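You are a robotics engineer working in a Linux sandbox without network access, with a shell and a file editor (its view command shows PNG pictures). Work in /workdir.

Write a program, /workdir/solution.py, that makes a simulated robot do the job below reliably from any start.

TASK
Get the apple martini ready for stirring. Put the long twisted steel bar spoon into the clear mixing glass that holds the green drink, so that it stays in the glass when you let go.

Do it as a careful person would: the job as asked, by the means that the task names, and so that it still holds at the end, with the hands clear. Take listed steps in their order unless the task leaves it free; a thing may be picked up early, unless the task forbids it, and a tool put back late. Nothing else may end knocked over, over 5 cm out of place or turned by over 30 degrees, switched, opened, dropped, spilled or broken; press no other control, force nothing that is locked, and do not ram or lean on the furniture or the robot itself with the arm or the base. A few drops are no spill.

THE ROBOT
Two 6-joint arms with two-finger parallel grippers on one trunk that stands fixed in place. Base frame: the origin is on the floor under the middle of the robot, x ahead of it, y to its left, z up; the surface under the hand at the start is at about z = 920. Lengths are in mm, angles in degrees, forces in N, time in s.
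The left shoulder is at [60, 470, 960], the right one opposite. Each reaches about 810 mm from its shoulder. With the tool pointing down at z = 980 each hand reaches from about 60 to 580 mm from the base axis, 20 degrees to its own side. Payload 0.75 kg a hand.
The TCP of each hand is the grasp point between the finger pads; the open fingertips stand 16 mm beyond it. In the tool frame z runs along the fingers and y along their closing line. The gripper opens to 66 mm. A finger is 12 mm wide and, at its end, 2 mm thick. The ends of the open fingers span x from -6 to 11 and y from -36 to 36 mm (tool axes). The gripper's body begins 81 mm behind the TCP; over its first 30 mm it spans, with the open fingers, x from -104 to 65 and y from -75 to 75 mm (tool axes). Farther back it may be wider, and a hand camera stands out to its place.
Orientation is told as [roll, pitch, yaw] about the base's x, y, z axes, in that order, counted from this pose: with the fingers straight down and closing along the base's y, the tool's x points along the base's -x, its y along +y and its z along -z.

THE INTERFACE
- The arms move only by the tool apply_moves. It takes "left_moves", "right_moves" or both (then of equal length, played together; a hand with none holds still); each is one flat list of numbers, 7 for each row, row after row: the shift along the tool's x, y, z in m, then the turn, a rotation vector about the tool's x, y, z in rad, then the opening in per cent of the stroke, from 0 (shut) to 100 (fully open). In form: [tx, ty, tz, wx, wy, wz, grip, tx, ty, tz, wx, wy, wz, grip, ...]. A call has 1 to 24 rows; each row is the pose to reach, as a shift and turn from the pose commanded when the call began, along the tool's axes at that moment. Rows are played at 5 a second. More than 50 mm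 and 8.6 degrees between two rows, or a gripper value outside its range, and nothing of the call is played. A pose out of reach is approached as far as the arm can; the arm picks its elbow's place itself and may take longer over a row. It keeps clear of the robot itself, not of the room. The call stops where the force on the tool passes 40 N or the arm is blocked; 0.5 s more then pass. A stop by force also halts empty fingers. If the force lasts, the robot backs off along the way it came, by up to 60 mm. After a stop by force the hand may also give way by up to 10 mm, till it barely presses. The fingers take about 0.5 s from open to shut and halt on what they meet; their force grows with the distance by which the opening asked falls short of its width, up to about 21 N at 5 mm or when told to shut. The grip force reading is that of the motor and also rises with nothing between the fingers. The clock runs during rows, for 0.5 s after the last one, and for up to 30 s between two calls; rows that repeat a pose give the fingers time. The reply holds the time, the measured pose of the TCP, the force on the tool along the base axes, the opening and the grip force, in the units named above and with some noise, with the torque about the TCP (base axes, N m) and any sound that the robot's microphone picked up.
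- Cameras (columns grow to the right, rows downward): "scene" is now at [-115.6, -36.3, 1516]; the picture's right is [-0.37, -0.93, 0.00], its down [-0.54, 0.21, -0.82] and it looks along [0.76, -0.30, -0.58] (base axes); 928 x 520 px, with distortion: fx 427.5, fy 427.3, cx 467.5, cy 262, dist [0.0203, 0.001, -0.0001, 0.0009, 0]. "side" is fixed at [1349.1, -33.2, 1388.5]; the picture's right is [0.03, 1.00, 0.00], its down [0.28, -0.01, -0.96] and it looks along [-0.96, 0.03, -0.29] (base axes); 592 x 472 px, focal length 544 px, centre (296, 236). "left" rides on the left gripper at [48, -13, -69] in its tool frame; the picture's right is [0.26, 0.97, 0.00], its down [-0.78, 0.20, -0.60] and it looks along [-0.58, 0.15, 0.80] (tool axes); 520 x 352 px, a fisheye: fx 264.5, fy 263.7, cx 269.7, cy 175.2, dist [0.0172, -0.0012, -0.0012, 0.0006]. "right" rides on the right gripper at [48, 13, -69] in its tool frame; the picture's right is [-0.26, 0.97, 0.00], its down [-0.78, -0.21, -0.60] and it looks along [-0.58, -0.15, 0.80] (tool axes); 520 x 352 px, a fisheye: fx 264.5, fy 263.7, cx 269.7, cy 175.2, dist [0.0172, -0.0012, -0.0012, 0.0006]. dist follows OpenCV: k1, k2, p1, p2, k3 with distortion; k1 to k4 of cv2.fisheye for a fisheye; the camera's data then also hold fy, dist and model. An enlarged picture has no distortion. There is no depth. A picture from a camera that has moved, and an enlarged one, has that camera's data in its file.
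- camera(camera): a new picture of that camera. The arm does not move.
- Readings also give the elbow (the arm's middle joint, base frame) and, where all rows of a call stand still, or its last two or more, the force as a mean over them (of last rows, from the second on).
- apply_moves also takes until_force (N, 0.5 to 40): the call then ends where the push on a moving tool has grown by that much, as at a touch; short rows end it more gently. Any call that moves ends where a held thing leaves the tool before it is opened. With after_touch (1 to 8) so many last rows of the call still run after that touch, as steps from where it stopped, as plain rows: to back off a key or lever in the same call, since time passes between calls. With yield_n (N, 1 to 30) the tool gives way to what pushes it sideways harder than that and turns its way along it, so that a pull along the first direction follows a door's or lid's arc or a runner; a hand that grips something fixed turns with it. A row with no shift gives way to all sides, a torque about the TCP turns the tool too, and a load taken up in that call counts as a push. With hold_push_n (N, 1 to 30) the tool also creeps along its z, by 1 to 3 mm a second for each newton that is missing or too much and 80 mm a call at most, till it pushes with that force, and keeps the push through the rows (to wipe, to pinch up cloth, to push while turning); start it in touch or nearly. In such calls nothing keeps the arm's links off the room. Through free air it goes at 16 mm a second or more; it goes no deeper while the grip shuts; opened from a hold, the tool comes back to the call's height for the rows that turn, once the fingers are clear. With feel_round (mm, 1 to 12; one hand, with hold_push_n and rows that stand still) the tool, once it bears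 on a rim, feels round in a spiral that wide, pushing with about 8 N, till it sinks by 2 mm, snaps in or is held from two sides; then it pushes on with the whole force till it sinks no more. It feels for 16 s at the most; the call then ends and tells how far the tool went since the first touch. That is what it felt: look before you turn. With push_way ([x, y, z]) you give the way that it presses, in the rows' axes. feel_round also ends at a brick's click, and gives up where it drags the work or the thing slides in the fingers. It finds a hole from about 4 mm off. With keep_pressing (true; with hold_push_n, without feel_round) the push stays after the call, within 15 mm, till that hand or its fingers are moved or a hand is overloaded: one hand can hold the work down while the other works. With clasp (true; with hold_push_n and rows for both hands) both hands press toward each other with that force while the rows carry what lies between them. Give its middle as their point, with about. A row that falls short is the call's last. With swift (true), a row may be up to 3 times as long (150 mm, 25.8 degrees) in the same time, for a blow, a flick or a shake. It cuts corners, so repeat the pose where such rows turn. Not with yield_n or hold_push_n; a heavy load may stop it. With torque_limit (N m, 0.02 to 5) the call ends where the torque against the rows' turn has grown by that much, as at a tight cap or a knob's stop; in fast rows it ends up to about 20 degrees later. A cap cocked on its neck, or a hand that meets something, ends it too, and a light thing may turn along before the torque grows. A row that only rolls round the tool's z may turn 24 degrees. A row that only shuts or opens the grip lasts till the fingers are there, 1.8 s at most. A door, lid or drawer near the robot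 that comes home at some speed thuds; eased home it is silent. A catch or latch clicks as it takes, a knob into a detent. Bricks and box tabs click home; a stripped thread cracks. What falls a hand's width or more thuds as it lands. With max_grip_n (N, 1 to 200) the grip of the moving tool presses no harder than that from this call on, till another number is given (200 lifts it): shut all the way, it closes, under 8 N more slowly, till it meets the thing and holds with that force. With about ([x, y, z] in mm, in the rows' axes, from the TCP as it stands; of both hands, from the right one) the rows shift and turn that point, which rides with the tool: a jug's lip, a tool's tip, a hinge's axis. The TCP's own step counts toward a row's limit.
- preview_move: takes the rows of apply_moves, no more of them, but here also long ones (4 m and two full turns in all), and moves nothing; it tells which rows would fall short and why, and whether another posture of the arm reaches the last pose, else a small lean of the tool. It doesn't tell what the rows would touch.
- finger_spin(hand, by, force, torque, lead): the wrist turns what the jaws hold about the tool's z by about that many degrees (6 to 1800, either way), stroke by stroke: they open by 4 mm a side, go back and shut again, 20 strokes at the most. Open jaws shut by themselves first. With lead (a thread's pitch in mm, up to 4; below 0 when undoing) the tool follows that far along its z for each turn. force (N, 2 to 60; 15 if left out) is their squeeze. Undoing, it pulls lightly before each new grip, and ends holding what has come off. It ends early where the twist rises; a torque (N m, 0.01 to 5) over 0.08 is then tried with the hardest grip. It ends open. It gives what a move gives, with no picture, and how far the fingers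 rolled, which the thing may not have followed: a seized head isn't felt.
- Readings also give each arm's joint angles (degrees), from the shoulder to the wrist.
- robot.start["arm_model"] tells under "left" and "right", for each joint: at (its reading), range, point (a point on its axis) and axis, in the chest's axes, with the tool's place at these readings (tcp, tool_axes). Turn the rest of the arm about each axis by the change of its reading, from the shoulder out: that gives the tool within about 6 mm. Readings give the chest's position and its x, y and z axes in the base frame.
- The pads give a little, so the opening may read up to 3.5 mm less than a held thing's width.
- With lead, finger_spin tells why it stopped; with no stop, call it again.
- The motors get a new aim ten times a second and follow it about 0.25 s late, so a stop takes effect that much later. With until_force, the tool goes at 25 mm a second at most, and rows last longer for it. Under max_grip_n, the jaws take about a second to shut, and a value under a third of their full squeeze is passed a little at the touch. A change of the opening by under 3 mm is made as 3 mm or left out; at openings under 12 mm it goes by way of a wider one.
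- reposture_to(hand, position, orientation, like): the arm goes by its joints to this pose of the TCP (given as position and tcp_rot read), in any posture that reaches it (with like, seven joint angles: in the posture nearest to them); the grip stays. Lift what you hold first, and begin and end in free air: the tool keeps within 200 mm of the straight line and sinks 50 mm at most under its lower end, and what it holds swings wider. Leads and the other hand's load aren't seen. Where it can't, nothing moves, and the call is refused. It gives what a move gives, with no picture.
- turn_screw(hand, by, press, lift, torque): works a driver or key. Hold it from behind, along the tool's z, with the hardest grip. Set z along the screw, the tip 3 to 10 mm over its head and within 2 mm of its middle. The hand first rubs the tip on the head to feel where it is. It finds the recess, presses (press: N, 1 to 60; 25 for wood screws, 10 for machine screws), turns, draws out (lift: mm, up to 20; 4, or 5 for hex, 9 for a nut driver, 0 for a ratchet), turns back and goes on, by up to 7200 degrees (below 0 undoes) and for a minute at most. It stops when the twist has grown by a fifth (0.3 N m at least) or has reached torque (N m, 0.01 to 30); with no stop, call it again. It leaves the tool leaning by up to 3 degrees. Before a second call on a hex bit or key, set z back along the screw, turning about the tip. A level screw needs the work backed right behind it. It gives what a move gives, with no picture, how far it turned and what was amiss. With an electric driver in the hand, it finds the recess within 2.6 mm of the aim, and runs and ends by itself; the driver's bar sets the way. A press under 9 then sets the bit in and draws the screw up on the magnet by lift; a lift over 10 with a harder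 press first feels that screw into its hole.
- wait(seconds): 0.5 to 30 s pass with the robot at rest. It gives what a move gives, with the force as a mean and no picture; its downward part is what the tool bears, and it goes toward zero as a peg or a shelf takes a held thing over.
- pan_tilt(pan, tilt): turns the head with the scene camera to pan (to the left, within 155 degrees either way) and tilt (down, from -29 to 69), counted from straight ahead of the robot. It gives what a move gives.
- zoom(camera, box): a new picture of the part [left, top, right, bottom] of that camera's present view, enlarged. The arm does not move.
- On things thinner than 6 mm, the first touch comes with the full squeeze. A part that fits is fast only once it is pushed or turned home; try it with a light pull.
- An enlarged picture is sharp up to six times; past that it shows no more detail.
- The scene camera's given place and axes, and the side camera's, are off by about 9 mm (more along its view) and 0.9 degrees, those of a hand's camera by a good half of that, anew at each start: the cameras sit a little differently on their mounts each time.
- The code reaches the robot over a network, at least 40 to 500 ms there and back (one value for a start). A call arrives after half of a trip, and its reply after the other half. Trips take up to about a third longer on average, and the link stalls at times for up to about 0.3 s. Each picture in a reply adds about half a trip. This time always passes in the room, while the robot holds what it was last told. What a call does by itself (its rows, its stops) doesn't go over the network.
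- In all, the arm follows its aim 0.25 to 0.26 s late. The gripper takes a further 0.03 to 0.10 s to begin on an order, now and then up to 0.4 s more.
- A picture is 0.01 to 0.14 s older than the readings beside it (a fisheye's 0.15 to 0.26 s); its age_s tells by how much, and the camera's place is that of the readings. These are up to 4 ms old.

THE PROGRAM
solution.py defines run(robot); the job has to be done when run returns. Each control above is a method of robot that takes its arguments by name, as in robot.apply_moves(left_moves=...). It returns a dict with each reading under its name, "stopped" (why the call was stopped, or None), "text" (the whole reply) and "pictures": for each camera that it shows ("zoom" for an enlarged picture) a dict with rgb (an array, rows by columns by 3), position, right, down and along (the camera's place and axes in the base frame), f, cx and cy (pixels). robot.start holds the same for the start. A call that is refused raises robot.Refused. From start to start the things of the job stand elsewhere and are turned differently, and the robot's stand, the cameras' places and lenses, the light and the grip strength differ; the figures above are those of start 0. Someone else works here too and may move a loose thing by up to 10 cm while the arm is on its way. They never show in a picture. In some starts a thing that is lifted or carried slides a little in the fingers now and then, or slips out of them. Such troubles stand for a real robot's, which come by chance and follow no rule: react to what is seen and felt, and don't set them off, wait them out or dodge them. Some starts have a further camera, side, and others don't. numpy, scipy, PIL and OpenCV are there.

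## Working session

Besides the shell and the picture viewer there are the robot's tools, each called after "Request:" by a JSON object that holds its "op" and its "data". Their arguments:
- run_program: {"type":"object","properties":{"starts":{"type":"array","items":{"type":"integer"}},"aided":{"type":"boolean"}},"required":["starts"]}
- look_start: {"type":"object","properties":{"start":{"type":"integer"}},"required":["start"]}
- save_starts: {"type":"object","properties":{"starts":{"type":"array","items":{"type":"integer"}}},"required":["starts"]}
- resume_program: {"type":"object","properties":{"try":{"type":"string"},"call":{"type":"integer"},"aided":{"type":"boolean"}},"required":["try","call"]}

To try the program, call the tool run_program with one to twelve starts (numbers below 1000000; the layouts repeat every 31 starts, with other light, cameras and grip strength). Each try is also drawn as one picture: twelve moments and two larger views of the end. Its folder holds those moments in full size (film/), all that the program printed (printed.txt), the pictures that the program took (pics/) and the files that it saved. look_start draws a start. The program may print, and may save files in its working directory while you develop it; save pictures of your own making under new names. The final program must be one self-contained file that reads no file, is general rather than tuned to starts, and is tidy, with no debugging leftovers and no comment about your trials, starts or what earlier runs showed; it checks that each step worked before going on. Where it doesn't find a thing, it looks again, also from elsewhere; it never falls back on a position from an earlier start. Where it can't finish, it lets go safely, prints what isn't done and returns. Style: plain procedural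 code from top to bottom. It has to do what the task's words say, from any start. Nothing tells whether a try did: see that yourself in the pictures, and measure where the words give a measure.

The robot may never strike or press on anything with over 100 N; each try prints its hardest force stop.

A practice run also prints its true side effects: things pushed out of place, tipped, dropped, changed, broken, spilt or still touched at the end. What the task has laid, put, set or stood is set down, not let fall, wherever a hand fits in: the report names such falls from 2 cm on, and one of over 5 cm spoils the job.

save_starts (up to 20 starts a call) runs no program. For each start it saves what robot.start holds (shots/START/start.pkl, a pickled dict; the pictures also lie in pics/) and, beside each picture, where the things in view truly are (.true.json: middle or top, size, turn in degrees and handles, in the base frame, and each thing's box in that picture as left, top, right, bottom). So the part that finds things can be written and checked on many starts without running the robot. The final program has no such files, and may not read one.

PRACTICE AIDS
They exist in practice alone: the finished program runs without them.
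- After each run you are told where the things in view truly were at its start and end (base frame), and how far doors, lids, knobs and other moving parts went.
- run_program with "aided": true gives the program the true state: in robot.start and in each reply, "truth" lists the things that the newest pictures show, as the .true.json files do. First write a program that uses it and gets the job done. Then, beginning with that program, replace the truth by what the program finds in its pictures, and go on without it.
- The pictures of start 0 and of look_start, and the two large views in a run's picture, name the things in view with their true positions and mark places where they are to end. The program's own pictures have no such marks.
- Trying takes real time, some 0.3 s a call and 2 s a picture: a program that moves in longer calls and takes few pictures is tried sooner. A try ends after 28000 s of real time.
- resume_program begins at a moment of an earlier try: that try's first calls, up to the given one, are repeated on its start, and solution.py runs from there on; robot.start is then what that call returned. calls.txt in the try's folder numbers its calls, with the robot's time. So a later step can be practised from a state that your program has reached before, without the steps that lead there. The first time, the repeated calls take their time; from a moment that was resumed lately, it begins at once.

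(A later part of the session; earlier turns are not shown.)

View /workdir/v/a.png

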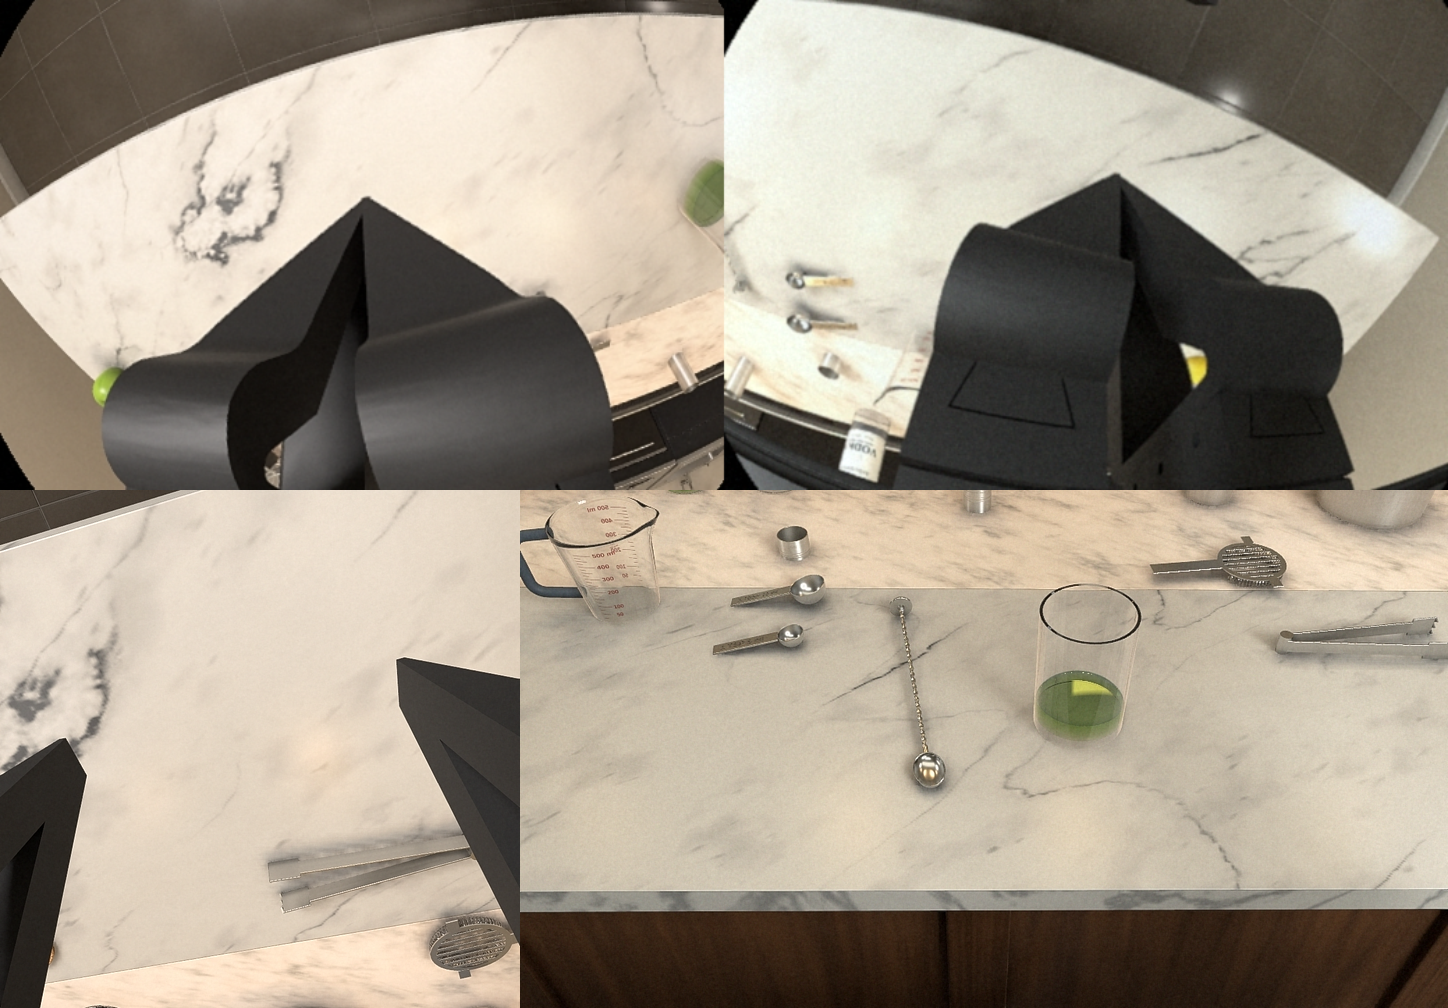

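```bash
mkdir -p /workdir/parts; cd /workdir; cat > parts/kin.py <<'E'
import itertools

import cv2
import numpy as np
from scipy import ndimage, optimize
from scipy.spatial.transform import Rotation

UP = np.array([0.0, 0.0, 1.0])
TOP_Z = 920.0
SHAFT_Z = TOP_Z + 12
SPOON_LENGTH = 274.0
RIM_Z = TOP_Z + 130
RIM_RADIUS = 43.0
FLOOR_Z = TOP_Z + 14

SHOULDER = {"left": np.array([60.0, 470.0, 960.0]), "right": np.array([60.0, -470.0, 960.0])}
UPPER_ARM, FOREARM, HAND = 305.9, 300.0, 200.0
UPPER_ARM_BEND = 11.3
JOINT_LOW = np.array([-170.0, -100.0, 24.0, -165.0, -98.0, -162.0])
JOINT_HIGH = np.array([170.0, 66.0, 165.0, 165.0, 120.0, 162.0])
PINCH = np.array([0.0, 0.0, 6.0])


def unit(v):
    return v / np.linalg.norm(v)


def turn(axis, degrees):
    x, y, z = unit(np.asarray(axis, float))
    k = np.array([[0, -z, y], [z, 0, -x], [-y, x, 0]])
    a = np.radians(degrees)
    return np.eye(3) + np.sin(a) * k + (1 - np.cos(a)) * k @ k


def heading(degrees):
    return np.array([np.cos(np.radians(degrees)), np.sin(np.radians(degrees)), 0.0])


def bearing(v):
    return np.degrees(np.arctan2(v[1], v[0]))


def angle_between(a, b):
    return np.degrees(np.arccos(np.clip((np.trace(a.T @ b) - 1) / 2, -1, 1)))


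def about_y(degrees):
    c, s = np.cos(np.radians(degrees)), np.sin(np.radians(degrees))
    return np.array([[c, 0, s], [0, 1, 0], [-s, 0, c]])


def about_z(degrees):
    c, s = np.cos(np.radians(degrees)), np.sin(np.radians(degrees))
    return np.array([[c, -s, 0], [s, c, 0], [0, 0, 1]])


def pose_of_joints(hand, q):
    swing = about_z(q[0])
    fore = swing @ about_y(q[1] + q[2])
    axes = fore @ about_z(q[3]) @ about_y(q[4]) @ about_z(q[5])
    elbow = SHOULDER[hand] + UPPER_ARM * (swing @ about_y(q[1] + UPPER_ARM_BEND))[:, 2]
    return elbow + FOREARM * fore[:, 2] + HAND * axes[:, 2], axes


def joints_of_pose(hand, place, axes, wrist=1):
    w = place - HAND * axes[:, 2] - SHOULDER[hand]
    reach = np.linalg.norm(w)
    if not 150 < reach < UPPER_ARM + FOREARM:
        return None
    bend = np.degrees(np.arccos((reach ** 2 - UPPER_ARM ** 2 - FOREARM ** 2) / (2 * UPPER_ARM * FOREARM)))
    rise = np.degrees(np.arccos((reach ** 2 + UPPER_ARM ** 2 - FOREARM ** 2) / (2 * UPPER_ARM * reach)))
    q0 = bearing(w)
    q1 = np.degrees(np.arccos(w[2] / reach)) - rise - UPPER_ARM_BEND
    q2 = bend + UPPER_ARM_BEND
    m = (about_z(q0) @ about_y(q1 + q2)).T @ axes
    q = np.array([q0, q1, q2, bearing(wrist * m[:, 2]), wrist * np.degrees(np.arccos(np.clip(m[2, 2], -1, 1))),
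                  bearing(wrist * m[2] * [-1, 1, 1])])
    return q if np.all(q > JOINT_LOW) and np.all(q < JOINT_HIGH) else None


def read_pose(reply, hand):
    roll_pitch_yaw = Rotation.from_euler("xyz", reply[hand + "_tcp_rot"], degrees=True)
    return np.array(reply[hand + "_position"], float), roll_pitch_yaw.as_matrix() @ about_y(180)


def read_joints(reply, hand):
    mirror = -1 if hand == "left" else 1
    return np.delete(np.array(reply[hand + "_joint angles"], float), 2) * [mirror, 1, 1, mirror, 1, mirror]
E
cat > parts/plan.py <<'E'


# Points on the outside of the hand, in the tool frame.
HAND_HULL = np.array(
    [[x, y, z] for x in (-8, 8) for y in (-20, 20) for z in (16,)]
    + [[x, y, -35] for x in (-20, 20) for y in (-48, 48)]
    + [[x, y, z] for x in (-40, 0, 35, 65) for y in (-75, -38, 0, 38, 75) for z in (-78, -111)]
    + [[55, y, -62] for y in (-25, 25)]
    + [[-104, y, z] for y in (-35, 35) for z in (-81, -140)]
    + [[x, y, z] for x in (-45, 45) for y in (-45, 45) for z in (-160, -220)], float)


def glass_gap(points, glass):
    beside = np.linalg.norm(points[:, :2] - glass[:2], axis=1) - RIM_RADIUS - 2
    above = points[:, 2] - RIM_Z
    return np.where((beside > 0) & (above > 0), np.hypot(beside, above), np.maximum(beside, above)).min()


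def hand_points(place, axes):
    return place + HAND_HULL @ axes.T


def shortfall(value, wanted):
    return max(0.0, wanted - value)


def strain(q):
    return 0.02 * shortfall(q[2], 42) ** 2 + 0.03 * shortfall(abs(q[4]), 25) ** 2 + 0.01 * shortfall(150 - max(abs(q[3]), abs(q[5])), 0) ** 2


def grasp_options(hand, tip, way, glass):
    options = []
    for length, angle, roll in itertools.product((175, 190, 205, 220), range(60, 121, 10), range(-24, 25, 6)):
        side = np.cross(way, UP)
        axes = turn(way, roll) @ np.column_stack([way, side, -UP]) @ about_y(90 - angle)
        place = tip - length * way - axes @ PINCH
        q = joints_of_pose(hand, place, axes)
        if q is None:
            continue
        q_over = joints_of_pose(hand, place - 70 * axes[:, 2], axes)
        gap = min(glass_gap(hand_points(place - back * axes[:, 2], axes), glass) for back in (0, 35, 70))
        if q_over is None or gap < 12:
            continue
        cost = (strain(q) + strain(q_over) / 2 + 0.02 * roll ** 2 + 0.003 * (angle - 85) ** 2
                + 0.002 * (length - 180) ** 2 + 0.03 * shortfall(gap, 35) ** 2)
        options.append((cost, length, angle, roll, place, axes, q, gap))
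    return sorted(options, key=lambda option: option[0])


LEAN = 18


def place_options(hand, tip_in_tool, way_in_tool, glass):
    options = []
    outward = bearing(glass - SHOULDER[hand])
    across = unit(np.cross([0, 1, 0], way_in_tool))
    held = np.column_stack([way_in_tool, np.cross(-across, way_in_tool), -across])
    for facing, leaning in itertools.product(range(-60, 61, 15), range(-180, 180, 30)):
        front, lean = heading(outward + facing), heading(outward + leaning)
        axes = turn(np.cross(UP, lean), LEAN) @ np.column_stack([-UP, np.cross(UP, front), front]) @ held.T
        low = np.append(glass[:2], FLOOR_Z) - 15 * lean - axes @ tip_in_tool
        high = np.append(glass[:2], RIM_Z + 30) - 3 * lean - axes @ tip_in_tool
        away = low - 70 * axes[:, 2] + 20 * UP
        gap = min(glass_gap(hand_points(p, axes), glass) for p in (low, (low + away) / 2, away))
        if gap < 12:
            continue
        for wrist in (1, -1):
            qs = [joints_of_pose(hand, p, axes, wrist) for p in (high, (high + low) / 2, low, away)]
            if any(q is None for q in qs):
                continue
            swing = np.ptp(np.array(qs), axis=0).max()
            cost = max(strain(q) for q in qs) + 0.03 * shortfall(gap, 35) ** 2 + 0.002 * swing ** 2 + 0.0002 * qs[0][3] ** 2 + (wrist < 0)
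            options.append((cost, facing, leaning, lean, axes, qs, gap))
    return sorted(options, key=lambda option: option[0])


def plan_job(tip, way, glass):
    best = None
    for hand in SHOULDER:
        tried = set()
        for grasp in grasp_options(hand, tip, way, glass):
            cost, length, angle = grasp[:3]
            if (length, angle) in tried or (best and cost > best[0]):
                continue
            tried.add((length, angle))
            way_in_tool = about_y(angle)[:, 2]
            places = place_options(hand, PINCH + length * way_in_tool, way_in_tool, glass)
            if places and (best is None or cost + places[0][0] < best[0]):
                best = (cost + places[0][0], hand, grasp, places[0])
    return best
E
cat > t_plan.py <<'E'
import pickle,json,time
exec(open('parts/kin.py').read()+open('parts/plan.py').read())
np.set_printoptions(precision=0,suppress=True,linewidth=200)
for s in (0,13):
    d=pickle.load(open(f'shots/{s}/start.pkl','rb'))
    for h in SHOULDER:
        p,R=read_pose(d,h); q=read_joints(d,h); p2,R2=pose_of_joints(h,q)
        print(np.linalg.norm(p-p2),angle_between(R,R2),q,joints_of_pose(h,p,R))
for s in range(31):
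    t={x['name']:x for x in json.load(open(f'shots/{s}/pics/000_scene.true.json'))['things']}
    sp=t['bar spoon'];g=np.array(t['mixing glass']['centre'])
    way=heading(sp['yaw']);tip=np.array(sp['centre'])+137*way
    t0=time.time();b=plan_job(tip,way,g)
    if b is None: print(s,'NONE');continue
    print(s,round(b[0],1),b[1],b[2][1:4],b[2][6],round(b[2][7]),'|',b[3][1:3],b[3][5][0],b[3][5][2],round(b[3][6]),round(time.time()-t0,1))
E
python3 t_plan.py
```

```text
0.6992186030527708 0.14142565511027747 [ -0. -19.  91.  -0. 109.  -0.] [ -0. -19.  91.  -0. 109.  -0.]
0.34019274624626444 0.06782291195882179 [  0. -19.  91.  -0. 109.  -0.] [  0. -19.  91.  -0. 109.  -0.]
0.4835994338596992 0.0327328402829356 [ -0. -19.  91.   0. 109.  -0.] [ -0. -19.  91.   0. 109.  -0.]
0.38603827202919794 0.10084973742469013 [ 35. -10.  65.   0. 126.  35.] None
0 11.5 left (175, 100, 18) [-37.  51.  35.  -5.  74. -47.] 63 | (30, -150) [-66.  35.  59. -49. -52.  59.] [-65.  46.  69. -40. -66.  42.] 32 0.2
1 3.0 left (175, 90, 0) [ -49.   12.   99.    0.   70. -147.] 195 | (0, -180) [-55.  23.  73.   0. -24.  -0.] [-55.  34.  84.   0. -46.  -0.] 45 0.5
2 3.6 right (175, 90, -6) [43. 36. 59.  5. 81. 37.] 39 | (-15, -180) [ 60.  14.  87.  40. -36. -36.] [ 60.  26.  97.  27. -55. -18.] 43 0.3
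3 3.7 right (175, 90, -6) [34. 39. 54.  1. 81. 76.] 77 | (0, -180) [ 49.  19.  78.   0. -26.  -0.] [ 49.  31.  89.   0. -48.  -0.] 45 0.4
4 3.6 left (175, 90, 6) [-49.  33.  65.  -5.  78. -42.] 35 | (-15, -180) [-49.  15.  85.  40. -35. -37.] [-49.  27.  96.  27. -54. -19.] 43 0.4
5 3.1 left (175, 90, 0) [-40.  37.  58.   0.  85. -87.] 80 | (0, -180) [-50.  24.  72.   0. -23.  -0.] [-50.  34.  83.   0. -45.   0.] 45 0.5
6 2.8 left (175, 80, 0) [ -31.   12.   98.   -8.   63. -133.] 58 | (60, 150) [-54.  26.  49.  77.  78. -91.] [ -55.   28.   74.   84.   73. -118.] 36 0.6
7 2.9 left (175, 90, 0) [ -35.   24.   80.    0.   76. -103.] 161 | (0, -180) [-54.  17.  82.   0. -27.  -0.] [-54.  29.  93.   0. -50.  -0.] 45 0.6
8 4.6 right (175, 100, 6) [ 52.  43.  47.  -3.  78. -17.] 41 | (0, -180) [ 45.  27.  73.   0. -38.  -0.] [ 45.  40.  80.   0. -58.  -0.] 32 0.4
9 2.9 left (175, 90, 0) [ -42.    1.  113.    0.   66. -148.] 207 | (15, -150) [-68.   9.  92. -41. -38.  47.] [-66.  22. 104. -27. -58.  27.] 43 0.6
10 2.9 right (175, 90, 0) [36. 11. 99.  0. 70. 92.] 132 | (-15, 150) [ 63.  11.  90.  41. -37. -47.] [ 62.  23. 102.  27. -57. -28.] 43 0.6
11 2.6 right (175, 80, 0) [ 24.  30.  71.   9.  75. 112.] 124 | (-60, -120) [ 70.  15.  61. -67.  78.  86.] [ 72.  16.  87. -75.  70. 114.] 33 0.7
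12 5.4 left (205, 100, 6) [-33.  42.  50.   1.  76. -37.] 32 | (-45, 150) [-27.  12.  89.  58. -78. -65.] [-29.  25. 101.  56. -90. -44.] 39 0.3
13 2.6 right (175, 80, 0) [ 33.  -4. 119.   8.  57. 136.] 85 | (60, 120) [ 21.  16.  58.  67.  78. -85.] [  20.   17.   85.   75.   70. -113.] 33 0.7
14 2.8 right (175, 80, 0) [ 47.   9. 103.   9.  62. 126.] 101 | (60, 150) [ 16.  20.  59.  78.  78. -95.] [  16.   23.   82.   84.   74. -121.] 36 0.7
15 3.0 right (190, 80, 0) [ 50.   9. 103.   8.  61. 134.] 45 | (60, 150) [ 35.  20.  56.  77.  78. -92.] [  34.   22.   81.   84.   74. -119.] 45 0.6
16 2.7 right (175, 80, 0) [ 13.   3. 110.  10.  69.  69.] 186 | (-60, -120) [ 64.  20.  53. -66.  79.  84.] [ 65.  20.  81. -74.  70. 112.] 33 0.7
17 3.8 right (175, 100, 0) [30. 43. 47. -4. 80. 21.] 84 | (30, -150) [ 32.  22.  81. -46. -60.  53.] [ 33.  35.  90. -39. -75.  36.] 32 0.2
18 6.4 right (175, 100, -12) [35. 43. 49.  0. 73. 50.] 61 | (30, -150) [ 38.  25.  76. -47. -58.  54.] [ 39.  37.  85. -39. -73.  37.] 32 0.2
19 3.6 right (175, 90, -6) [30. 36. 59.  1. 79. 77.] 129 | (15, -180) [ 45.  15.  84. -40. -35.  37.] [ 46.  27.  95. -27. -54.  19.] 43 0.5
20 2.8 right (175, 80, 0) [19. 13. 97.  9. 75. 57.] 204 | (60, 150) [ 38.  24.  53.  77.  78. -92.] [  37.   26.   77.   84.   74. -119.] 36 0.7
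21 2.9 left (175, 90, 0) [ -48.   26.   77.    0.   77. -107.] 73 | (15, -180) [-56.  17.  81. -41. -34.  38.] [-56.  29.  92. -27. -53.  19.] 43 0.6
22 3.0 left (175, 90, 0) [ -35.   24.   80.    0.   76. -136.] 163 | (0, -180) [-48.  22.  75.  -0. -24.   0.] [-48.  33.  85.   0. -46.  -0.] 45 0.5
23 3.6 left (175, 90, 6) [-39.  31.  69.  -4.  76. -48.] 36 | (-15, 150) [-38.  11.  90.  41. -37. -47.] [-39.  24. 102.  27. -57. -28.] 43 0.4
24 2.9 right (175, 90, 0) [34. 24. 79.  0. 76. 84.] 102 | (15, -150) [ 42.  10.  91. -41. -38.  47.] [ 43.  23. 103. -27. -58.  28.] 43 0.7
25 2.9 right (175, 90, 0) [38. 26. 77.  0. 77. 59.] 136 | (15, -180) [ 51.  14.  85. -40. -35.  37.] [ 51.  27.  96. -27. -55.  19.] 43 0.6
26 3.4 right (190, 100, 0) [ 59.  39.  54.   7.  79. -46.] 52 | (45, -150) [ 18.  14.  89. -58. -78.  63.] [ 19.  27.  99. -55. -90.  43.] 35 0.7
27 2.9 right (175, 90, 0) [ 65.  22.  83.   0.  75. -33.] 103 | (-30, 150) [ 65.  13.  87.  59. -54. -62.] [ 64.  25.  99.  47. -68. -40.] 45 0.8
28 2.9 right (175, 90, 0) [ 42.  18.  89.   0.  73. 122.] 138 | (0, -180) [ 52.  18.  81.   0. -26.  -0.] [ 52.  30.  91.   0. -49.  -0.] 45 0.5
29 2.6 right (175, 80, 0) [ 20.  -9. 125.  11.  62.  97.] 150 | (-60, -120) [ 58.  16.  58. -67.  78.  85.] [ 59.  17.  85. -74.  70. 113.] 33 0.7
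30 2.9 right (175, 90, 0) [ 56.  30.  69.   0.  80. -27.] 69 | (15, -180) [ 42.  18.  81. -41. -34.  38.] [ 43.  29.  91. -27. -53.  20.] 43 0.8
```

```bash
cd /workdir; cat > parts/move.py <<'E'


def new_arm(robot, hand):
    place, axes = read_pose(robot.start, hand)
    return {"robot": robot, "hand": hand, "reply": robot.start, "aim": (place, axes), "grip": 100.0}


def measured(arm):
    return read_pose(arm["reply"], arm["hand"])


def play(arm, poses, grips=None):
    """Play poses as rows; tell whether all of them ran."""
    grips = [arm["grip"]] * len(poses) if grips is None else grips
    for first in range(0, len(poses), 24):
        place, axes = arm["aim"]
        rows = []
        for (p, r), grip in zip(poses[first:first + 24], grips[first:first + 24]):
            rows += [*(axes.T @ (p - place) / 1000), *Rotation.from_matrix(axes.T @ r).as_rotvec(), grip]
            arm["aim"], arm["grip"] = (p, r), grip
        arm["reply"] = arm["robot"].apply_moves(**{arm["hand"] + "_moves": [float(v) for v in rows]})
        if arm["reply"]["stopped"]:
            print("move stopped:", arm["reply"]["stopped"])
            arm["aim"] = measured(arm)
            return False
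    return True


def straight(start, end, step=25.0, step_degrees=6.0):
    spin = Rotation.from_matrix(end[1] @ start[1].T).as_rotvec()
    count = int(max(np.linalg.norm(end[0] - start[0]) / step, np.degrees(np.linalg.norm(spin)) / step_degrees)) + 1
    return [(start[0] + t * (end[0] - start[0]), Rotation.from_rotvec(t * spin).as_matrix() @ start[1])
            for t in np.arange(1, count + 1) / count]


def by_joints(hand, q_from, q_to, step=30.0, step_degrees=6.5):
    count = 3
    while True:
        t = np.arange(count + 1) / count
        eased = t - 0.6 * np.sin(2 * np.pi * t) / (2 * np.pi)
        poses = [pose_of_joints(hand, q_from + s * (q_to - q_from)) for s in eased]
        if np.abs(q_to - q_from).max() / count < step_degrees and all(
                np.linalg.norm(a[0] - b[0]) < step and angle_between(a[1], b[1]) < step_degrees
                for a, b in zip(poses, poses[1:])):
            return poses[1:]
        count += 2


def settle(arm, place, axes, within=2.0, tries=3):
    for _ in range(tries):
        p, r = measured(arm)
        if np.linalg.norm(place - p) < within and angle_between(r, axes) < 1.5:
            break
        play(arm, straight(arm["aim"], (arm["aim"][0] + place - p, axes @ r.T @ arm["aim"][1]), 10))
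E
cat > parts/aided.py <<'E'

np.set_printoptions(precision=1, suppress=True, linewidth=200)
def things(r): return {x['name']: x for x in r['truth']}
def log(arm, tag):
    p, r = measured(arm); h = arm['hand']; R = arm['reply']; t = things(R)
    print(f"{tag:8s} t={R['time']} p={p} p-aim={p-arm['aim'][0]} ang={angle_between(r, arm['aim'][1]):.1f} q={read_joints(R,h)} F={R[h+'_force']} open={R[h+'_opening']} gf={R[h+'_grasp_force']}",
          [t['bar spoon'][k] for k in ('centre','yaw','tilt','foot_top_z')] if 'bar spoon' in t else None, t.get('mixing glass',{}).get('centre'), {k:v for k,v in R.items() if 'sound' in k or 'hear' in k})
def shots(robot, hand):
    robot.camera(camera=hand); robot.zoom(camera='scene', box=[264,110,664,335]); robot.camera(camera='side')
def run(robot):
    t = things(robot.start); sp = t['bar spoon']; glass = np.array(t['mixing glass']['centre'])
    way = heading(sp['yaw']); tip = np.array(sp['centre']) + 137*way
    robot.pan_tilt(pan=0, tilt=42)
    _, hand, g, pl = plan_job(tip, way, glass)
    _, length, angle, roll, place, axes, q, gap = g
    print(hand, g[1:4], pl[1:3])
    arm = new_arm(robot, hand)
    arm['grip'] = 55
    over = place - 70*axes[:,2]
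    high = over + 100*UP
    while joints_of_pose(hand, high, axes) is None: high = high + 10*unit((SHOULDER[hand]-high)*[1,1,0])
    play(arm, straight(arm['aim'], (high, axes), 35, 8)); log(arm,'high')
    shots(robot, hand)
    play(arm, straight(arm['aim'], (over, axes))); log(arm,'over')
    settle(arm, over, axes); log(arm,'settled')
    shots(robot, hand)
    robot.zoom(camera=hand, box=[100,0,440,230])
    play(arm, straight(arm['aim'], (arm['aim'][0]+50*axes[:,2], arm['aim'][1]), 12)); log(arm,'down')
    for i in range(14):
        z0 = measured(arm)[0][2]
        play(arm, straight(arm['aim'], (arm['aim'][0]+3*axes[:,2], arm['aim'][1]), 12)); log(arm,'step')
        if measured(arm)[0][2]-arm['aim'][0][2] > 6: break
    shots(robot, hand)
    play(arm, straight(arm['aim'], (arm['aim'][0]+5*UP, arm['aim'][1]), 12)); log(arm,'ease')
    play(arm, [arm['aim']]*6, [40,25,12,0,0,0]); log(arm,'shut')
    shots(robot, hand)
    play(arm, straight(arm['aim'], (over, axes), 12)); log(arm,'lift')
    play(arm, straight(arm['aim'], (high, axes), 20)); log(arm,'lift')
    shots(robot, hand)
    _, facing, leaning, lean, paxes, qs, gap = pl
    play(arm, by_joints(hand, joints_of_pose(hand, high, axes), qs[0])); log(arm,'hover')
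    settle(arm, *pose_of_joints(hand, qs[0])); log(arm,'settled')
    w = about_y(angle)[:,2]
    def pred():
        p, r = measured(arm); u = r@w
        print('    predicted middle', p + r@(PINCH+(length-137)*w), 'yaw', round(bearing(u)), 'tilt', round(np.degrees(np.arcsin(-u[2]))))
    pred(); shots(robot, hand)
    low = pose_of_joints(hand, qs[2])
    play(arm, straight(arm['aim'], (arm['aim'][0]+low[0]+20*UP-measured(arm)[0], arm['aim'][1]), 12)); log(arm,'in'); pred()
    for i in range(6):
        play(arm, straight(arm['aim'], (arm['aim'][0]-4*UP, arm['aim'][1]), 12)); log(arm,'step')
    pred(); shots(robot, hand)
    play(arm, [arm['aim']]*8, [14,20,28,36,45,55,60,60]); log(arm,'open')
    shots(robot, hand)
    play(arm, straight(arm['aim'], pose_of_joints(hand, qs[3]), 12)); log(arm,'away')
    arm['reply']=robot.wait(seconds=2); log(arm,'end')
    shots(robot, hand)
E
cat parts/kin.py parts/plan.py parts/move.py parts/aided.py > solution.py
```

```text
(no output)
```

Request:
{"op": "run_program", "data": {"starts": [5,3], "aided": true}}

```text
start 5: the program ran to its end; ended at 56 s after 64 calls; force stops 0; side effects: bar spoon is still touched; picture: runs/004_start5/film.png
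truly, at the start (base frame, mm): bar spoon middle [435.0, 101.0, 932.0], turned -133.0 degrees; mixing glass middle [519.0, -86.0, 985.0], turned -165.0 degrees; ice tongs middle [658.0, -465.0, 931.0], turned -87.0 degrees
truly, at the end (base frame, mm): bar spoon middle [448.0, 40.0, 1022.0], turned -63.0 degrees; mixing glass middle [519.0, -86.0, 985.0], turned -165.0 degrees; measuring teaspoon middle [649.0, 185.0, 923.0], turned -81.0 degrees; measuring tablespoon middle [732.0, 176.0, 925.0], turned -86.0 degrees; ice tongs middle [658.0, -465.0, 931.0], turned -87.0 degrees; single shot measure middle [835.0, 175.0, 933.0], turned -100.0 degrees
, [1071.0, 1346.0]] [519.0, -86.0, 985.0] {}
    predicted middle [ 494.   -56.3 1209.9] yaw -49 tilt 72
in       t=42.4 p=[ 482.   -43.1 1147.3] p-aim=[-0.9 -1.5 -0.2] ang=0.8 q=[-50.7  29.7  82.7  -0.7 -43.1   1. ] F=[2.2, -4.0, 5.8] open=0.8 gf=33.3 [[490.0, -35.0, 1112.0], -94.0, 91, [975.0, 1249.0]] [519.0, -86.0, 985.0] {}
    predicted middle [ 494.4  -57.6 1113.9] yaw -49 tilt 69
step     t=43.1 p=[ 482.2  -43.3 1144. ] p-aim=[-0.7 -1.7  0.5] ang=0.8 q=[-50.7  30.   82.8  -0.7 -43.7   1. ] F=[2.1, -3.2, 6.7] open=0.8 gf=32.8 [[490.0, -35.0, 1109.0], -96.0, 91, [971.0, 1246.0]] [519.0, -86.0, 985.0] {}
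step     t=44.0 p=[ 482.   -43.2 1140.5] p-aim=[-0.9 -1.6  1. ] ang=0.8 q=[-50.7  30.2  83.2  -0.6 -44.2   1. ] F=[3.1, -4.6, 6.4] open=0.8 gf=32.9 [[490.0, -35.0, 1105.0], -97.0, 91, [968.0, 1242.0]] [519.0, -86.0, 985.0] {}
step     t=44.8 p=[ 482.5  -43.8 1136.6] p-aim=[-0.4 -2.2  1.1] ang=0.8 q=[-50.7  30.6  83.3  -0.6 -44.7   1. ] F=[2.6, -3.1, 6.0] open=0.8 gf=32.5 [[490.0, -35.0, 1101.0], -97.0, 91, [964.0, 1238.0]] [519.0, -86.0, 985.0] {}
step     t=45.6 p=[ 482.6  -44.2 1132.1] p-aim=[-0.3 -2.6  0.6] ang=0.7 q=[-50.7  31.1  83.5  -0.5 -45.3   0.9] F=[2.9, -4.4, 5.7] open=0.8 gf=33.1 [[490.0, -36.0, 1097.0], -100.0, 91, [959.0, 1234.0]] [519.0, -86.0, 985.0] {}
step     t=46.4 p=[ 482.5  -44.2 1128.2] p-aim=[-0.4 -2.6  0.7] ang=0.8 q=[-50.7  31.4  83.7  -0.5 -45.8   0.9] F=[1.5, -3.9, 5.4] open=0.8 gf=33.1 [[491.0, -36.0, 1093.0], -103.0, 91, [956.0, 1230.0]] [519.0, -86.0, 985.0] {}
step     t=47.2 p=[ 482.6  -43.6 1123.6] p-aim=[-0.3 -2.   0.1] ang=0.8 q=[-50.6  31.7  84.1  -0.4 -46.6   0.8] F=[1.7, -4.2, 5.7] open=0.8 gf=33.2 [[491.0, -35.0, 1088.0], -101.0, 91, [951.0, 1226.0]] [519.0, -86.0, 985.0] {}
    predicted middle [ 495.   -58.1 1090.2] yaw -49 tilt 69
open     t=50.4 p=[ 482.8  -43.6 1123.1] p-aim=[-0.1 -2.  -0.4] ang=0.8 q=[-50.6  31.8  84.2  -0.4 -46.6   0.8] F=[-1.3, 0.8, -0.9] open=39.9 gf=0.0 [[491.0, -16.0, 1055.0], -94.0, 97, [917.0, 1193.0]] [519.0, -86.0, 985.0] {}
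away     t=52.7 p=[ 451.1   -5.5 1074.5] p-aim=[  3.   -5.4 -22.4] ang=2.5 q=[-50.6  26.1 101.4  -0.3 -53.1   0.7] F=[11.4, -15.2, -5.8] open=39.9 gf=0.1 [[449.0, 40.0, 1023.0], -63.0, 129, [908.0, 1137.0]] [519.0, -86.0, 985.0] {}
end      t=55.3 p=[ 450.6   -4.9 1074.8] p-aim=[  2.5  -4.8 -22.1] ang=2.5 q=[-50.6  25.9 101.7  -0.3 -53.1   0.7] F=[8.3, -10.0, -4.9] open=39.9 gf=0.0 [[448.0, 40.0, 1022.0], -63.0, 129, [908.0, 1136.0]] [519.0, -86.0, 985.0] {}

start 3: the program ran to its end; ended at 67 s after 63 calls; force stops 0; side effects: bar spoon is still touched; picture: runs/004_start3/film.png
truly, at the start (base frame, mm): bar spoon middle [492.0, -131.0, 932.0], turned 138.0 degrees; mixing glass middle [520.0, 58.0, 985.0], turned -51.0 degrees; ice tongs middle [608.0, -365.0, 931.0], turned -87.0 degrees; measuring jug middle [670.0, 473.0, 974.0], turned -78.0 degrees; measuring teaspoon middle [599.0, 285.0, 923.0], turned -81.0 degrees
truly, at the end (base frame, mm): bar spoon middle [434.0, -56.0, 1023.0], turned 57.0 degrees; mixing glass middle [520.0, 58.0, 985.0], turned -51.0 degrees; measuring teaspoon middle [599.0, 285.0, 923.0], turned -81.0 degrees; ice tongs middle [608.0, -365.0, 931.0], turned -87.0 degrees; measuring tablespoon middle [682.0, 276.0, 925.0], turned -86.0 degrees; measuring jug middle [670.0, 473.0, 974.0], turned -78.0 degrees; cocktail strainer middle [744.0, -238.0, 927.0], turned -82.0 degrees
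7] open=3.1 gf=22.0 [[480.0, 15.0, 1222.0], 62.0, 94, [1085.0, 1360.0]] [520.0, 58.0, 985.0] {}
    predicted middle [ 494.5   27.8 1210.4] yaw 50 tilt 72
in       t=49.3 p=[ 483.6   16.4 1144.2] p-aim=[0.4 2.2 1.2] ang=0.7 q=[ 48.9  26.2  89.   -0.1 -45.2   0.2] F=[2.6, 3.0, 6.3] open=3.1 gf=22.4 [[480.0, 15.0, 1122.0], 70.0, 92, [984.0, 1259.0]] [520.0, 58.0, 985.0] {}
    predicted middle [ 495.8   30.6 1110.6] yaw 49 tilt 70
step     t=50.3 p=[ 483.3   16.1 1139.3] p-aim=[0.1 1.9 0.3] ang=0.7 q=[ 48.9  26.5  89.4  -0.1 -46.    0.2] F=[2.1, 3.5, 5.5] open=3.1 gf=21.9 [[479.0, 14.0, 1117.0], 69.0, 92, [980.0, 1255.0]] [520.0, 58.0, 985.0] {}
step     t=51.2 p=[ 483.1   15.8 1135.3] p-aim=[-0.1  1.6  0.3] ang=0.7 q=[ 48.9  26.8  89.8  -0.1 -46.7   0.2] F=[2.8, 3.0, 5.6] open=3.1 gf=22.0 [[479.0, 14.0, 1113.0], 68.0, 92, [976.0, 1251.0]] [520.0, 58.0, 985.0] {}
step     t=52.2 p=[ 483.4   16.3 1131.7] p-aim=[0.2 2.1 0.7] ang=0.7 q=[ 48.9  27.2  89.9  -0.1 -47.3   0.2] F=[2.7, 2.3, 5.3] open=3.1 gf=22.2 [[480.0, 14.0, 1110.0], 67.0, 92, [972.0, 1247.0]] [520.0, 58.0, 985.0] {}
step     t=53.2 p=[ 483.1   15.8 1127.4] p-aim=[-0.1  1.6  0.4] ang=0.7 q=[ 48.9  27.5  90.3  -0.1 -47.9   0.1] F=[2.5, 2.6, 5.4] open=3.1 gf=21.9 [[480.0, 14.0, 1105.0], 67.0, 92, [968.0, 1242.0]] [520.0, 58.0, 985.0] {}
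step     t=54.2 p=[ 483.2   15.6 1123.5] p-aim=[0.  1.4 0.5] ang=0.7 q=[ 48.9  27.8  90.6  -0.1 -48.5   0.1] F=[2.4, 4.0, 7.1] open=3.1 gf=22.1 [[479.0, 14.0, 1101.0], 66.0, 92, [964.0, 1239.0]] [520.0, 58.0, 985.0] {}
step     t=55.2 p=[ 483.5   16.  1118.6] p-aim=[ 0.3  1.8 -0.4] ang=0.7 q=[ 48.9  28.3  90.7  -0.1 -49.1   0.1] F=[1.5, 3.8, 5.0] open=3.1 gf=22.4 [[480.0, 14.0, 1097.0], 66.0, 92, [959.0, 1234.0]] [520.0, 58.0, 985.0] {}
    predicted middle [ 495.7   30.2 1085. ] yaw 49 tilt 70
open     t=59.4 p=[ 483.8   16.1 1117.2] p-aim=[ 0.6  1.9 -1.8] ang=0.9 q=[ 48.9  28.4  90.8  -0.1 -49.    0.1] F=[-0.4, 0.4, 1.6] open=39.1 gf=0.1 [[451.0, -27.0, 1045.0], 55.0, 113, [913.0, 1177.0]] [520.0, 58.0, 985.0] {}
away     t=62.4 p=[ 451.   -21.1 1077.9] p-aim=[  4.1   4.9 -19. ] ang=2.1 q=[ 48.9  22.9 106.4  -0.1 -55.3  -0.4] F=[11.2, 11.5, -6.5] open=39.1 gf=0.1 [[434.0, -55.0, 1023.0], 57.0, 127, [908.0, 1139.0]] [520.0, 58.0, 985.0] {}
end      t=65.2 p=[ 450.3  -21.6 1078. ] p-aim=[  3.4   4.4 -18.9] ang=2.1 q=[ 48.9  22.7 106.7  -0.1 -55.4  -0.4] F=[10.8, 10.5, -4.9] open=39.1 gf=0.1 [[434.0, -56.0, 1023.0], 57.0, 128, [908.0, 1138.0]] [520.0, 58.0, 985.0] {}
```

```bash
cd /workdir; head -32 runs/004_start5/printed.txt | cut -c1-235; grep -E "shut|lift|hover|ease" runs/004_start3/printed.txt | cut -c1-235
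```

```text
left (175, 90, 0) (0, -180)
high     t=4.5 p=[ 431.9  157.2 1106.2] p-aim=[ 1.4  2.5 -1.8] ang=0.6 q=[-40.2  34.4  29.5   0.4 116.6 -86.8] F=[-21.3, 18.8, -15.5] open=36.0 gf=0.0 [[435.0, 101.0, 932.0], -133.0, 0, [918.0, 946.0]] [519.0, -86.0, 985.0] {}
over     t=6.5 p=[ 460.6  132.5 1011.6] p-aim=[-0.3  3.7  3.6] ang=0.5 q=[-40.3  36.8  44.2   0.5  98.9 -87. ] F=[1.3, -0.1, 4.9] open=36.0 gf=0.1 [[435.0, 101.0, 932.0], -133.0, 0, [918.0, 946.0]] [519.0, -86.0, 985.0] {}
settled  t=8.9 p=[ 461.4  128.1 1003.6] p-aim=[  1.    4.1 -10. ] ang=1.6 q=[-40.3  38.   43.6  -0.3  98.7 -87.4] F=[-12.6, 12.8, -7.4] open=36.0 gf=0.1 [[435.0, 101.0, 932.0], -133.0, 0, [918.0, 946.0]] [519.0, -86.0, 985.0] {}
down     t=11.1 p=[462.7 126.  951.5] p-aim=[  2.3   2.  -12.1] ang=1.7 q=[-40.4  38.   53.7  -0.3  88.9 -87.4] F=[18.8, -15.1, 4.3] open=36.0 gf=0.0 [[435.0, 101.0, 932.0], -133.0, 0, [918.0, 946.0]] [519.0, -86.0, 985.0] {}
step     t=11.9 p=[463.  125.5 950.5] p-aim=[  2.6   1.5 -10.1] ang=1.5 q=[-40.4  37.9  53.9  -0.3  88.5 -87.3] F=[15.9, -13.2, 4.8] open=36.0 gf=0.0 [[435.0, 101.0, 932.0], -133.0, 0, [918.0, 946.0]] [519.0, -86.0, 985.0] {}
step     t=12.7 p=[463.3 125.2 947.6] p-aim=[  2.9   1.2 -10. ] ang=1.4 q=[-40.4  37.9  54.4  -0.3  87.8 -87.3] F=[15.5, -12.9, 4.5] open=36.0 gf=0.1 [[435.0, 101.0, 932.0], -133.0, 0, [918.0, 946.0]] [519.0, -86.0, 985.0] {}
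step     t=13.5 p=[462.8 125.3 944.9] p-aim=[ 2.4  1.3 -9.7] ang=1.5 q=[-40.5  37.9  55.1  -0.3  87.3 -87.3] F=[16.0, -13.2, 4.5] open=36.0 gf=0.0 [[435.0, 101.0, 932.0], -133.0, 0, [918.0, 946.0]] [519.0, -86.0, 985.0] {}
step     t=14.3 p=[462.2 124.8 940.9] p-aim=[  1.8   0.8 -10.7] ang=1.4 q=[-40.6  37.9  55.8  -0.2  86.5 -87.5] F=[14.8, -12.7, 4.4] open=36.0 gf=0.1 [[435.0, 101.0, 932.0], -133.0, 0, [918.0, 946.0]] [519.0, -86.0, 985.0] {}
step     t=15.2 p=[461.9 124.5 938.6] p-aim=[  1.5   0.5 -10. ] ang=1.4 q=[-40.6  37.9  56.3  -0.1  85.9 -87.5] F=[15.2, -12.6, 4.2] open=36.0 gf=0.0 [[435.0, 101.0, 932.0], -133.0, 0, [918.0, 946.0]] [519.0, -86.0, 985.0] {}
step     t=16.1 p=[461.7 124.5 935.9] p-aim=[ 1.3  0.5 -9.7] ang=1.4 q=[-40.6  37.9  56.8  -0.1  85.5 -87.5] F=[14.6, -12.3, 5.3] open=36.0 gf=0.0 [[435.0, 101.0, 932.0], -133.0, 0, [918.0, 946.0]] [519.0, -86.0, 985.0] {}
step     t=16.9 p=[462.2 124.2 935.8] p-aim=[ 1.8  0.2 -6.8] ang=1.1 q=[-40.7  37.8  57.   -0.1  85.  -87.5] F=[18.1, -15.6, 10.7] open=36.3 gf=0.7 [[435.0, 101.0, 932.0], -133.0, 0, [918.0, 946.0]] [519.0, -86.0, 985.0] {}
step     t=17.7 p=[462.2 124.1 936. ] p-aim=[ 1.8  0.1 -3.6] ang=0.9 q=[-40.7  37.6  57.3  -0.1  84.7 -87.5] F=[16.2, -13.5, 13.5] open=36.5 gf=1.6 [[435.0, 101.0, 932.0], -133.0, 0, [918.0, 946.0]] [519.0, -86.0, 985.0] {}
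step     t=18.5 p=[462.1 124.2 936.1] p-aim=[ 1.7  0.2 -0.5] ang=0.8 q=[-40.7  37.3  57.8  -0.1  84.3 -87.5] F=[15.8, -12.9, 12.9] open=36.5 gf=1.5 [[435.0, 101.0, 932.0], -133.0, 0, [918.0, 946.0]] [519.0, -86.0, 985.0] {}
step     t=19.3 p=[462.2 124.1 936.1] p-aim=[1.8 0.1 2.5] ang=0.6 q=[-40.7  37.2  57.9  -0.1  84.1 -87.5] F=[14.7, -11.9, 15.6] open=36.7 gf=2.3 [[435.0, 101.0, 932.0], -133.0, 0, [918.0, 946.0]] [519.0, -86.0, 985.0] {}
step     t=20.1 p=[462.3 124.  936.1] p-aim=[1.9 0.  5.5] ang=0.6 q=[-40.7  37.2  58.   -0.1  83.9 -87.5] F=[10.1, -9.0, 17.9] open=37.0 gf=3.5 [[435.0, 101.0, 932.0], -133.0, 0, [918.0, 946.0]] [519.0, -86.0, 985.0] {}
step     t=20.9 p=[462.2 124.1 936.3] p-aim=[1.8 0.1 8.7] ang=0.6 q=[-40.7  36.6  59.   -0.1  82.9 -87.5] F=[12.6, -9.2, 19.6] open=37.0 gf=2.8 [[435.0, 101.0, 932.0], -133.0, 0, [918.0, 946.0]] [519.0, -86.0, 985.0] {}
ease     t=22.1 p=[461.9 124.4 936.3] p-aim=[1.5 0.4 3.7] ang=0.5 q=[-40.7  36.6  59.   -0.1  83.  -87.5] F=[-6.9, 6.8, 5.4] open=36.3 gf=0.9 [[435.0, 101.0, 932.0], -133.0, 0, [918.0, 946.0]] [519.0, -86.0, 985.0] {}
shut     t=24.2 p=[462.  124.3 936. ] p-aim=[1.6 0.3 3.4] ang=0.5 q=[-40.7  36.6  59.1  -0.1  82.9 -87.5] F=[1.5, -1.0, 11.3] open=2.9 gf=33.0 [[437.0, 99.0, 932.0], -132.0, 1, [918.0, 946.0]] [519.0, -86.0, 985.0] {}
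lift     t=26.6 p=[ 458.9  128.6 1005. ] p-aim=[-2.  -0.2 -3. ] ang=0.4 q=[-40.6  37.3  44.6   0.2  98.4 -87.5] F=[-23.7, 18.5, -9.9] open=2.9 gf=32.7 [[434.0, 103.0, 1001.0], -133.0, 3, [986.0, 1016.0]] [519.0, -86.0, 985.0] {}
lift     t=28.4 p=[ 434.1  150.9 1087.4] p-aim=[  3.6  -3.8 -20.6] ang=2.5 q=[-40.6  36.3  30.    0.4 116.2 -87.4] F=[-4.1, 2.7, -10.0] open=2.9 gf=32.9 [[409.0, 126.0, 1083.0], -133.0, 5, [1067.0, 1100.0]] [519.0, -86.0, 985.0] {}
hover    t=37.7 p=[ 490.7  -51.4 1216.1] p-aim=[  7.9  -9.2 -28.5] ang=3.0 q=[-50.4  26.2  71.2   0.6 -22.4  -0.2] F=[16.4, -20.0, 2.1] open=0.8 gf=33.3 [[496.0, -43.0, 1181.0], 163.0, 88, [1043.0, 1318.0]] [519.0, -86.0, 985.0] {}
settled  t=39.1 p=[ 482.6  -42.9 1244.1] p-aim=[  7.6  -9.9 -29. ] ang=2.9 q=[-50.6  24.   71.5  -1.1 -23.5   1.5] F=[16.3, -18.0, 2.8] open=0.8 gf=32.9 [[489.0, -36.0, 1208.0], -110.0, 91, [1071.0, 1346.0]] [519.0, -86.0, 985.0] {}
    predicted middle [ 494.   -56.3 1209.9] yaw -49 tilt 72
in       t=42.4 p=[ 482.   -43.1 1147.3] p-aim=[-0.9 -1.5 -0.2] ang=0.8 q=[-50.7  29.7  82.7  -0.7 -43.1   1. ] F=[2.2, -4.0, 5.8] open=0.8 gf=33.3 [[490.0, -35.0, 1112.0], -94.0, 91, [975.0, 1249.0]] [519.0, -86.0, 985.0] {}
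    predicted middle [ 494.4  -57.6 1113.9] yaw -49 tilt 69
step     t=43.1 p=[ 482.2  -43.3 1144. ] p-aim=[-0.7 -1.7  0.5] ang=0.8 q=[-50.7  30.   82.8  -0.7 -43.7   1. ] F=[2.1, -3.2, 6.7] open=0.8 gf=32.8 [[490.0, -35.0, 1109.0], -96.0, 91, [971.0, 1246.0]] [519.0, -86.0, 985.0] {}
step     t=44.0 p=[ 482.   -43.2 1140.5] p-aim=[-0.9 -1.6  1. ] ang=0.8 q=[-50.7  30.2  83.2  -0.6 -44.2   1. ] F=[3.1, -4.6, 6.4] open=0.8 gf=32.9 [[490.0, -35.0, 1105.0], -97.0, 91, [968.0, 1242.0]] [519.0, -86.0, 985.0] {}
step     t=44.8 p=[ 482.5  -43.8 1136.6] p-aim=[-0.4 -2.2  1.1] ang=0.8 q=[-50.7  30.6  83.3  -0.6 -44.7   1. ] F=[2.6, -3.1, 6.0] open=0.8 gf=32.5 [[490.0, -35.0, 1101.0], -97.0, 91, [964.0, 1238.0]] [519.0, -86.0, 985.0] {}
step     t=45.6 p=[ 482.6  -44.2 1132.1] p-aim=[-0.3 -2.6  0.6] ang=0.7 q=[-50.7  31.1  83.5  -0.5 -45.3   0.9] F=[2.9, -4.4, 5.7] open=0.8 gf=33.1 [[490.0, -36.0, 1097.0], -100.0, 91, [959.0, 1234.0]] [519.0, -86.0, 985.0] {}
step     t=46.4 p=[ 482.5  -44.2 1128.2] p-aim=[-0.4 -2.6  0.7] ang=0.8 q=[-50.7  31.4  83.7  -0.5 -45.8   0.9] F=[1.5, -3.9, 5.4] open=0.8 gf=33.1 [[491.0, -36.0, 1093.0], -103.0, 91, [956.0, 1230.0]] [519.0, -86.0, 985.0] {}
step     t=47.2 p=[ 482.6  -43.6 1123.6] p-aim=[-0.3 -2.   0.1] ang=0.8 q=[-50.6  31.7  84.1  -0.4 -46.6   0.8] F=[1.7, -4.2, 5.7] open=0.8 gf=33.2 [[491.0, -35.0, 1088.0], -101.0, 91, [951.0, 1226.0]] [519.0, -86.0, 985.0] {}
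ease     t=26.0 p=[ 521.9 -156.7  937.7] p-aim=[ 2.  -0.1  1.6] ang=0.5 q=[33.6 39.4 54.   1.6 80.3 75.2] F=[-5.7, -3.1, 3.4] open=36.2 gf=0.4 [[492.0, -131.0, 932.0], 138.0, 0, [918.0, 946.0]] [520.0, 58.0, 985.0] {}
shut     t=28.1 p=[ 521.5 -156.7  936.4] p-aim=[ 1.6 -0.1  0.3] ang=0.4 q=[33.6 39.4 54.2  1.7 80.1 75.2] F=[-2.4, -1.5, 4.6] open=3.1 gf=22.2 [[495.0, -128.0, 932.0], 138.0, 1, [918.0, 946.0]] [520.0, 58.0, 985.0] {}
lift     t=31.4 p=[ 514.5 -162.8  984.9] p-aim=[ -0.4  -0.5 -22.7] ang=2.4 q=[33.6 40.1 43.6  1.4 92.9 75.6] F=[-6.0, -4.6, -9.1] open=3.1 gf=22.2 [[487.0, -134.0, 980.0], 138.0, 3, [967.0, 994.0]] [520.0, 58.0, 985.0] {}
lift     t=33.3 p=[ 487.6 -181.4 1087.7] p-aim=[  5.8   3.3 -19.9] ang=2.4 q=[ 33.6  38.5  26.    1.3 112.1  76. ] F=[0.6, -0.9, -6.6] open=3.1 gf=22.0 [[460.0, -153.0, 1082.0], 138.0, 3, [1068.0, 1097.0]] [520.0, 58.0, 985.0] {}
hover    t=42.7 p=[ 491.2   24.2 1218.8] p-aim=[  8.5   9.  -25.8] ang=2.6 q=[ 49.   22.   77.6   0.4 -25.   -0.8] F=[15.7, 17.4, 3.1] open=3.1 gf=21.9 [[487.0, 23.0, 1196.0], 63.0, 91, [1059.0, 1334.0]] [520.0, 58.0, 985.0] {}
```

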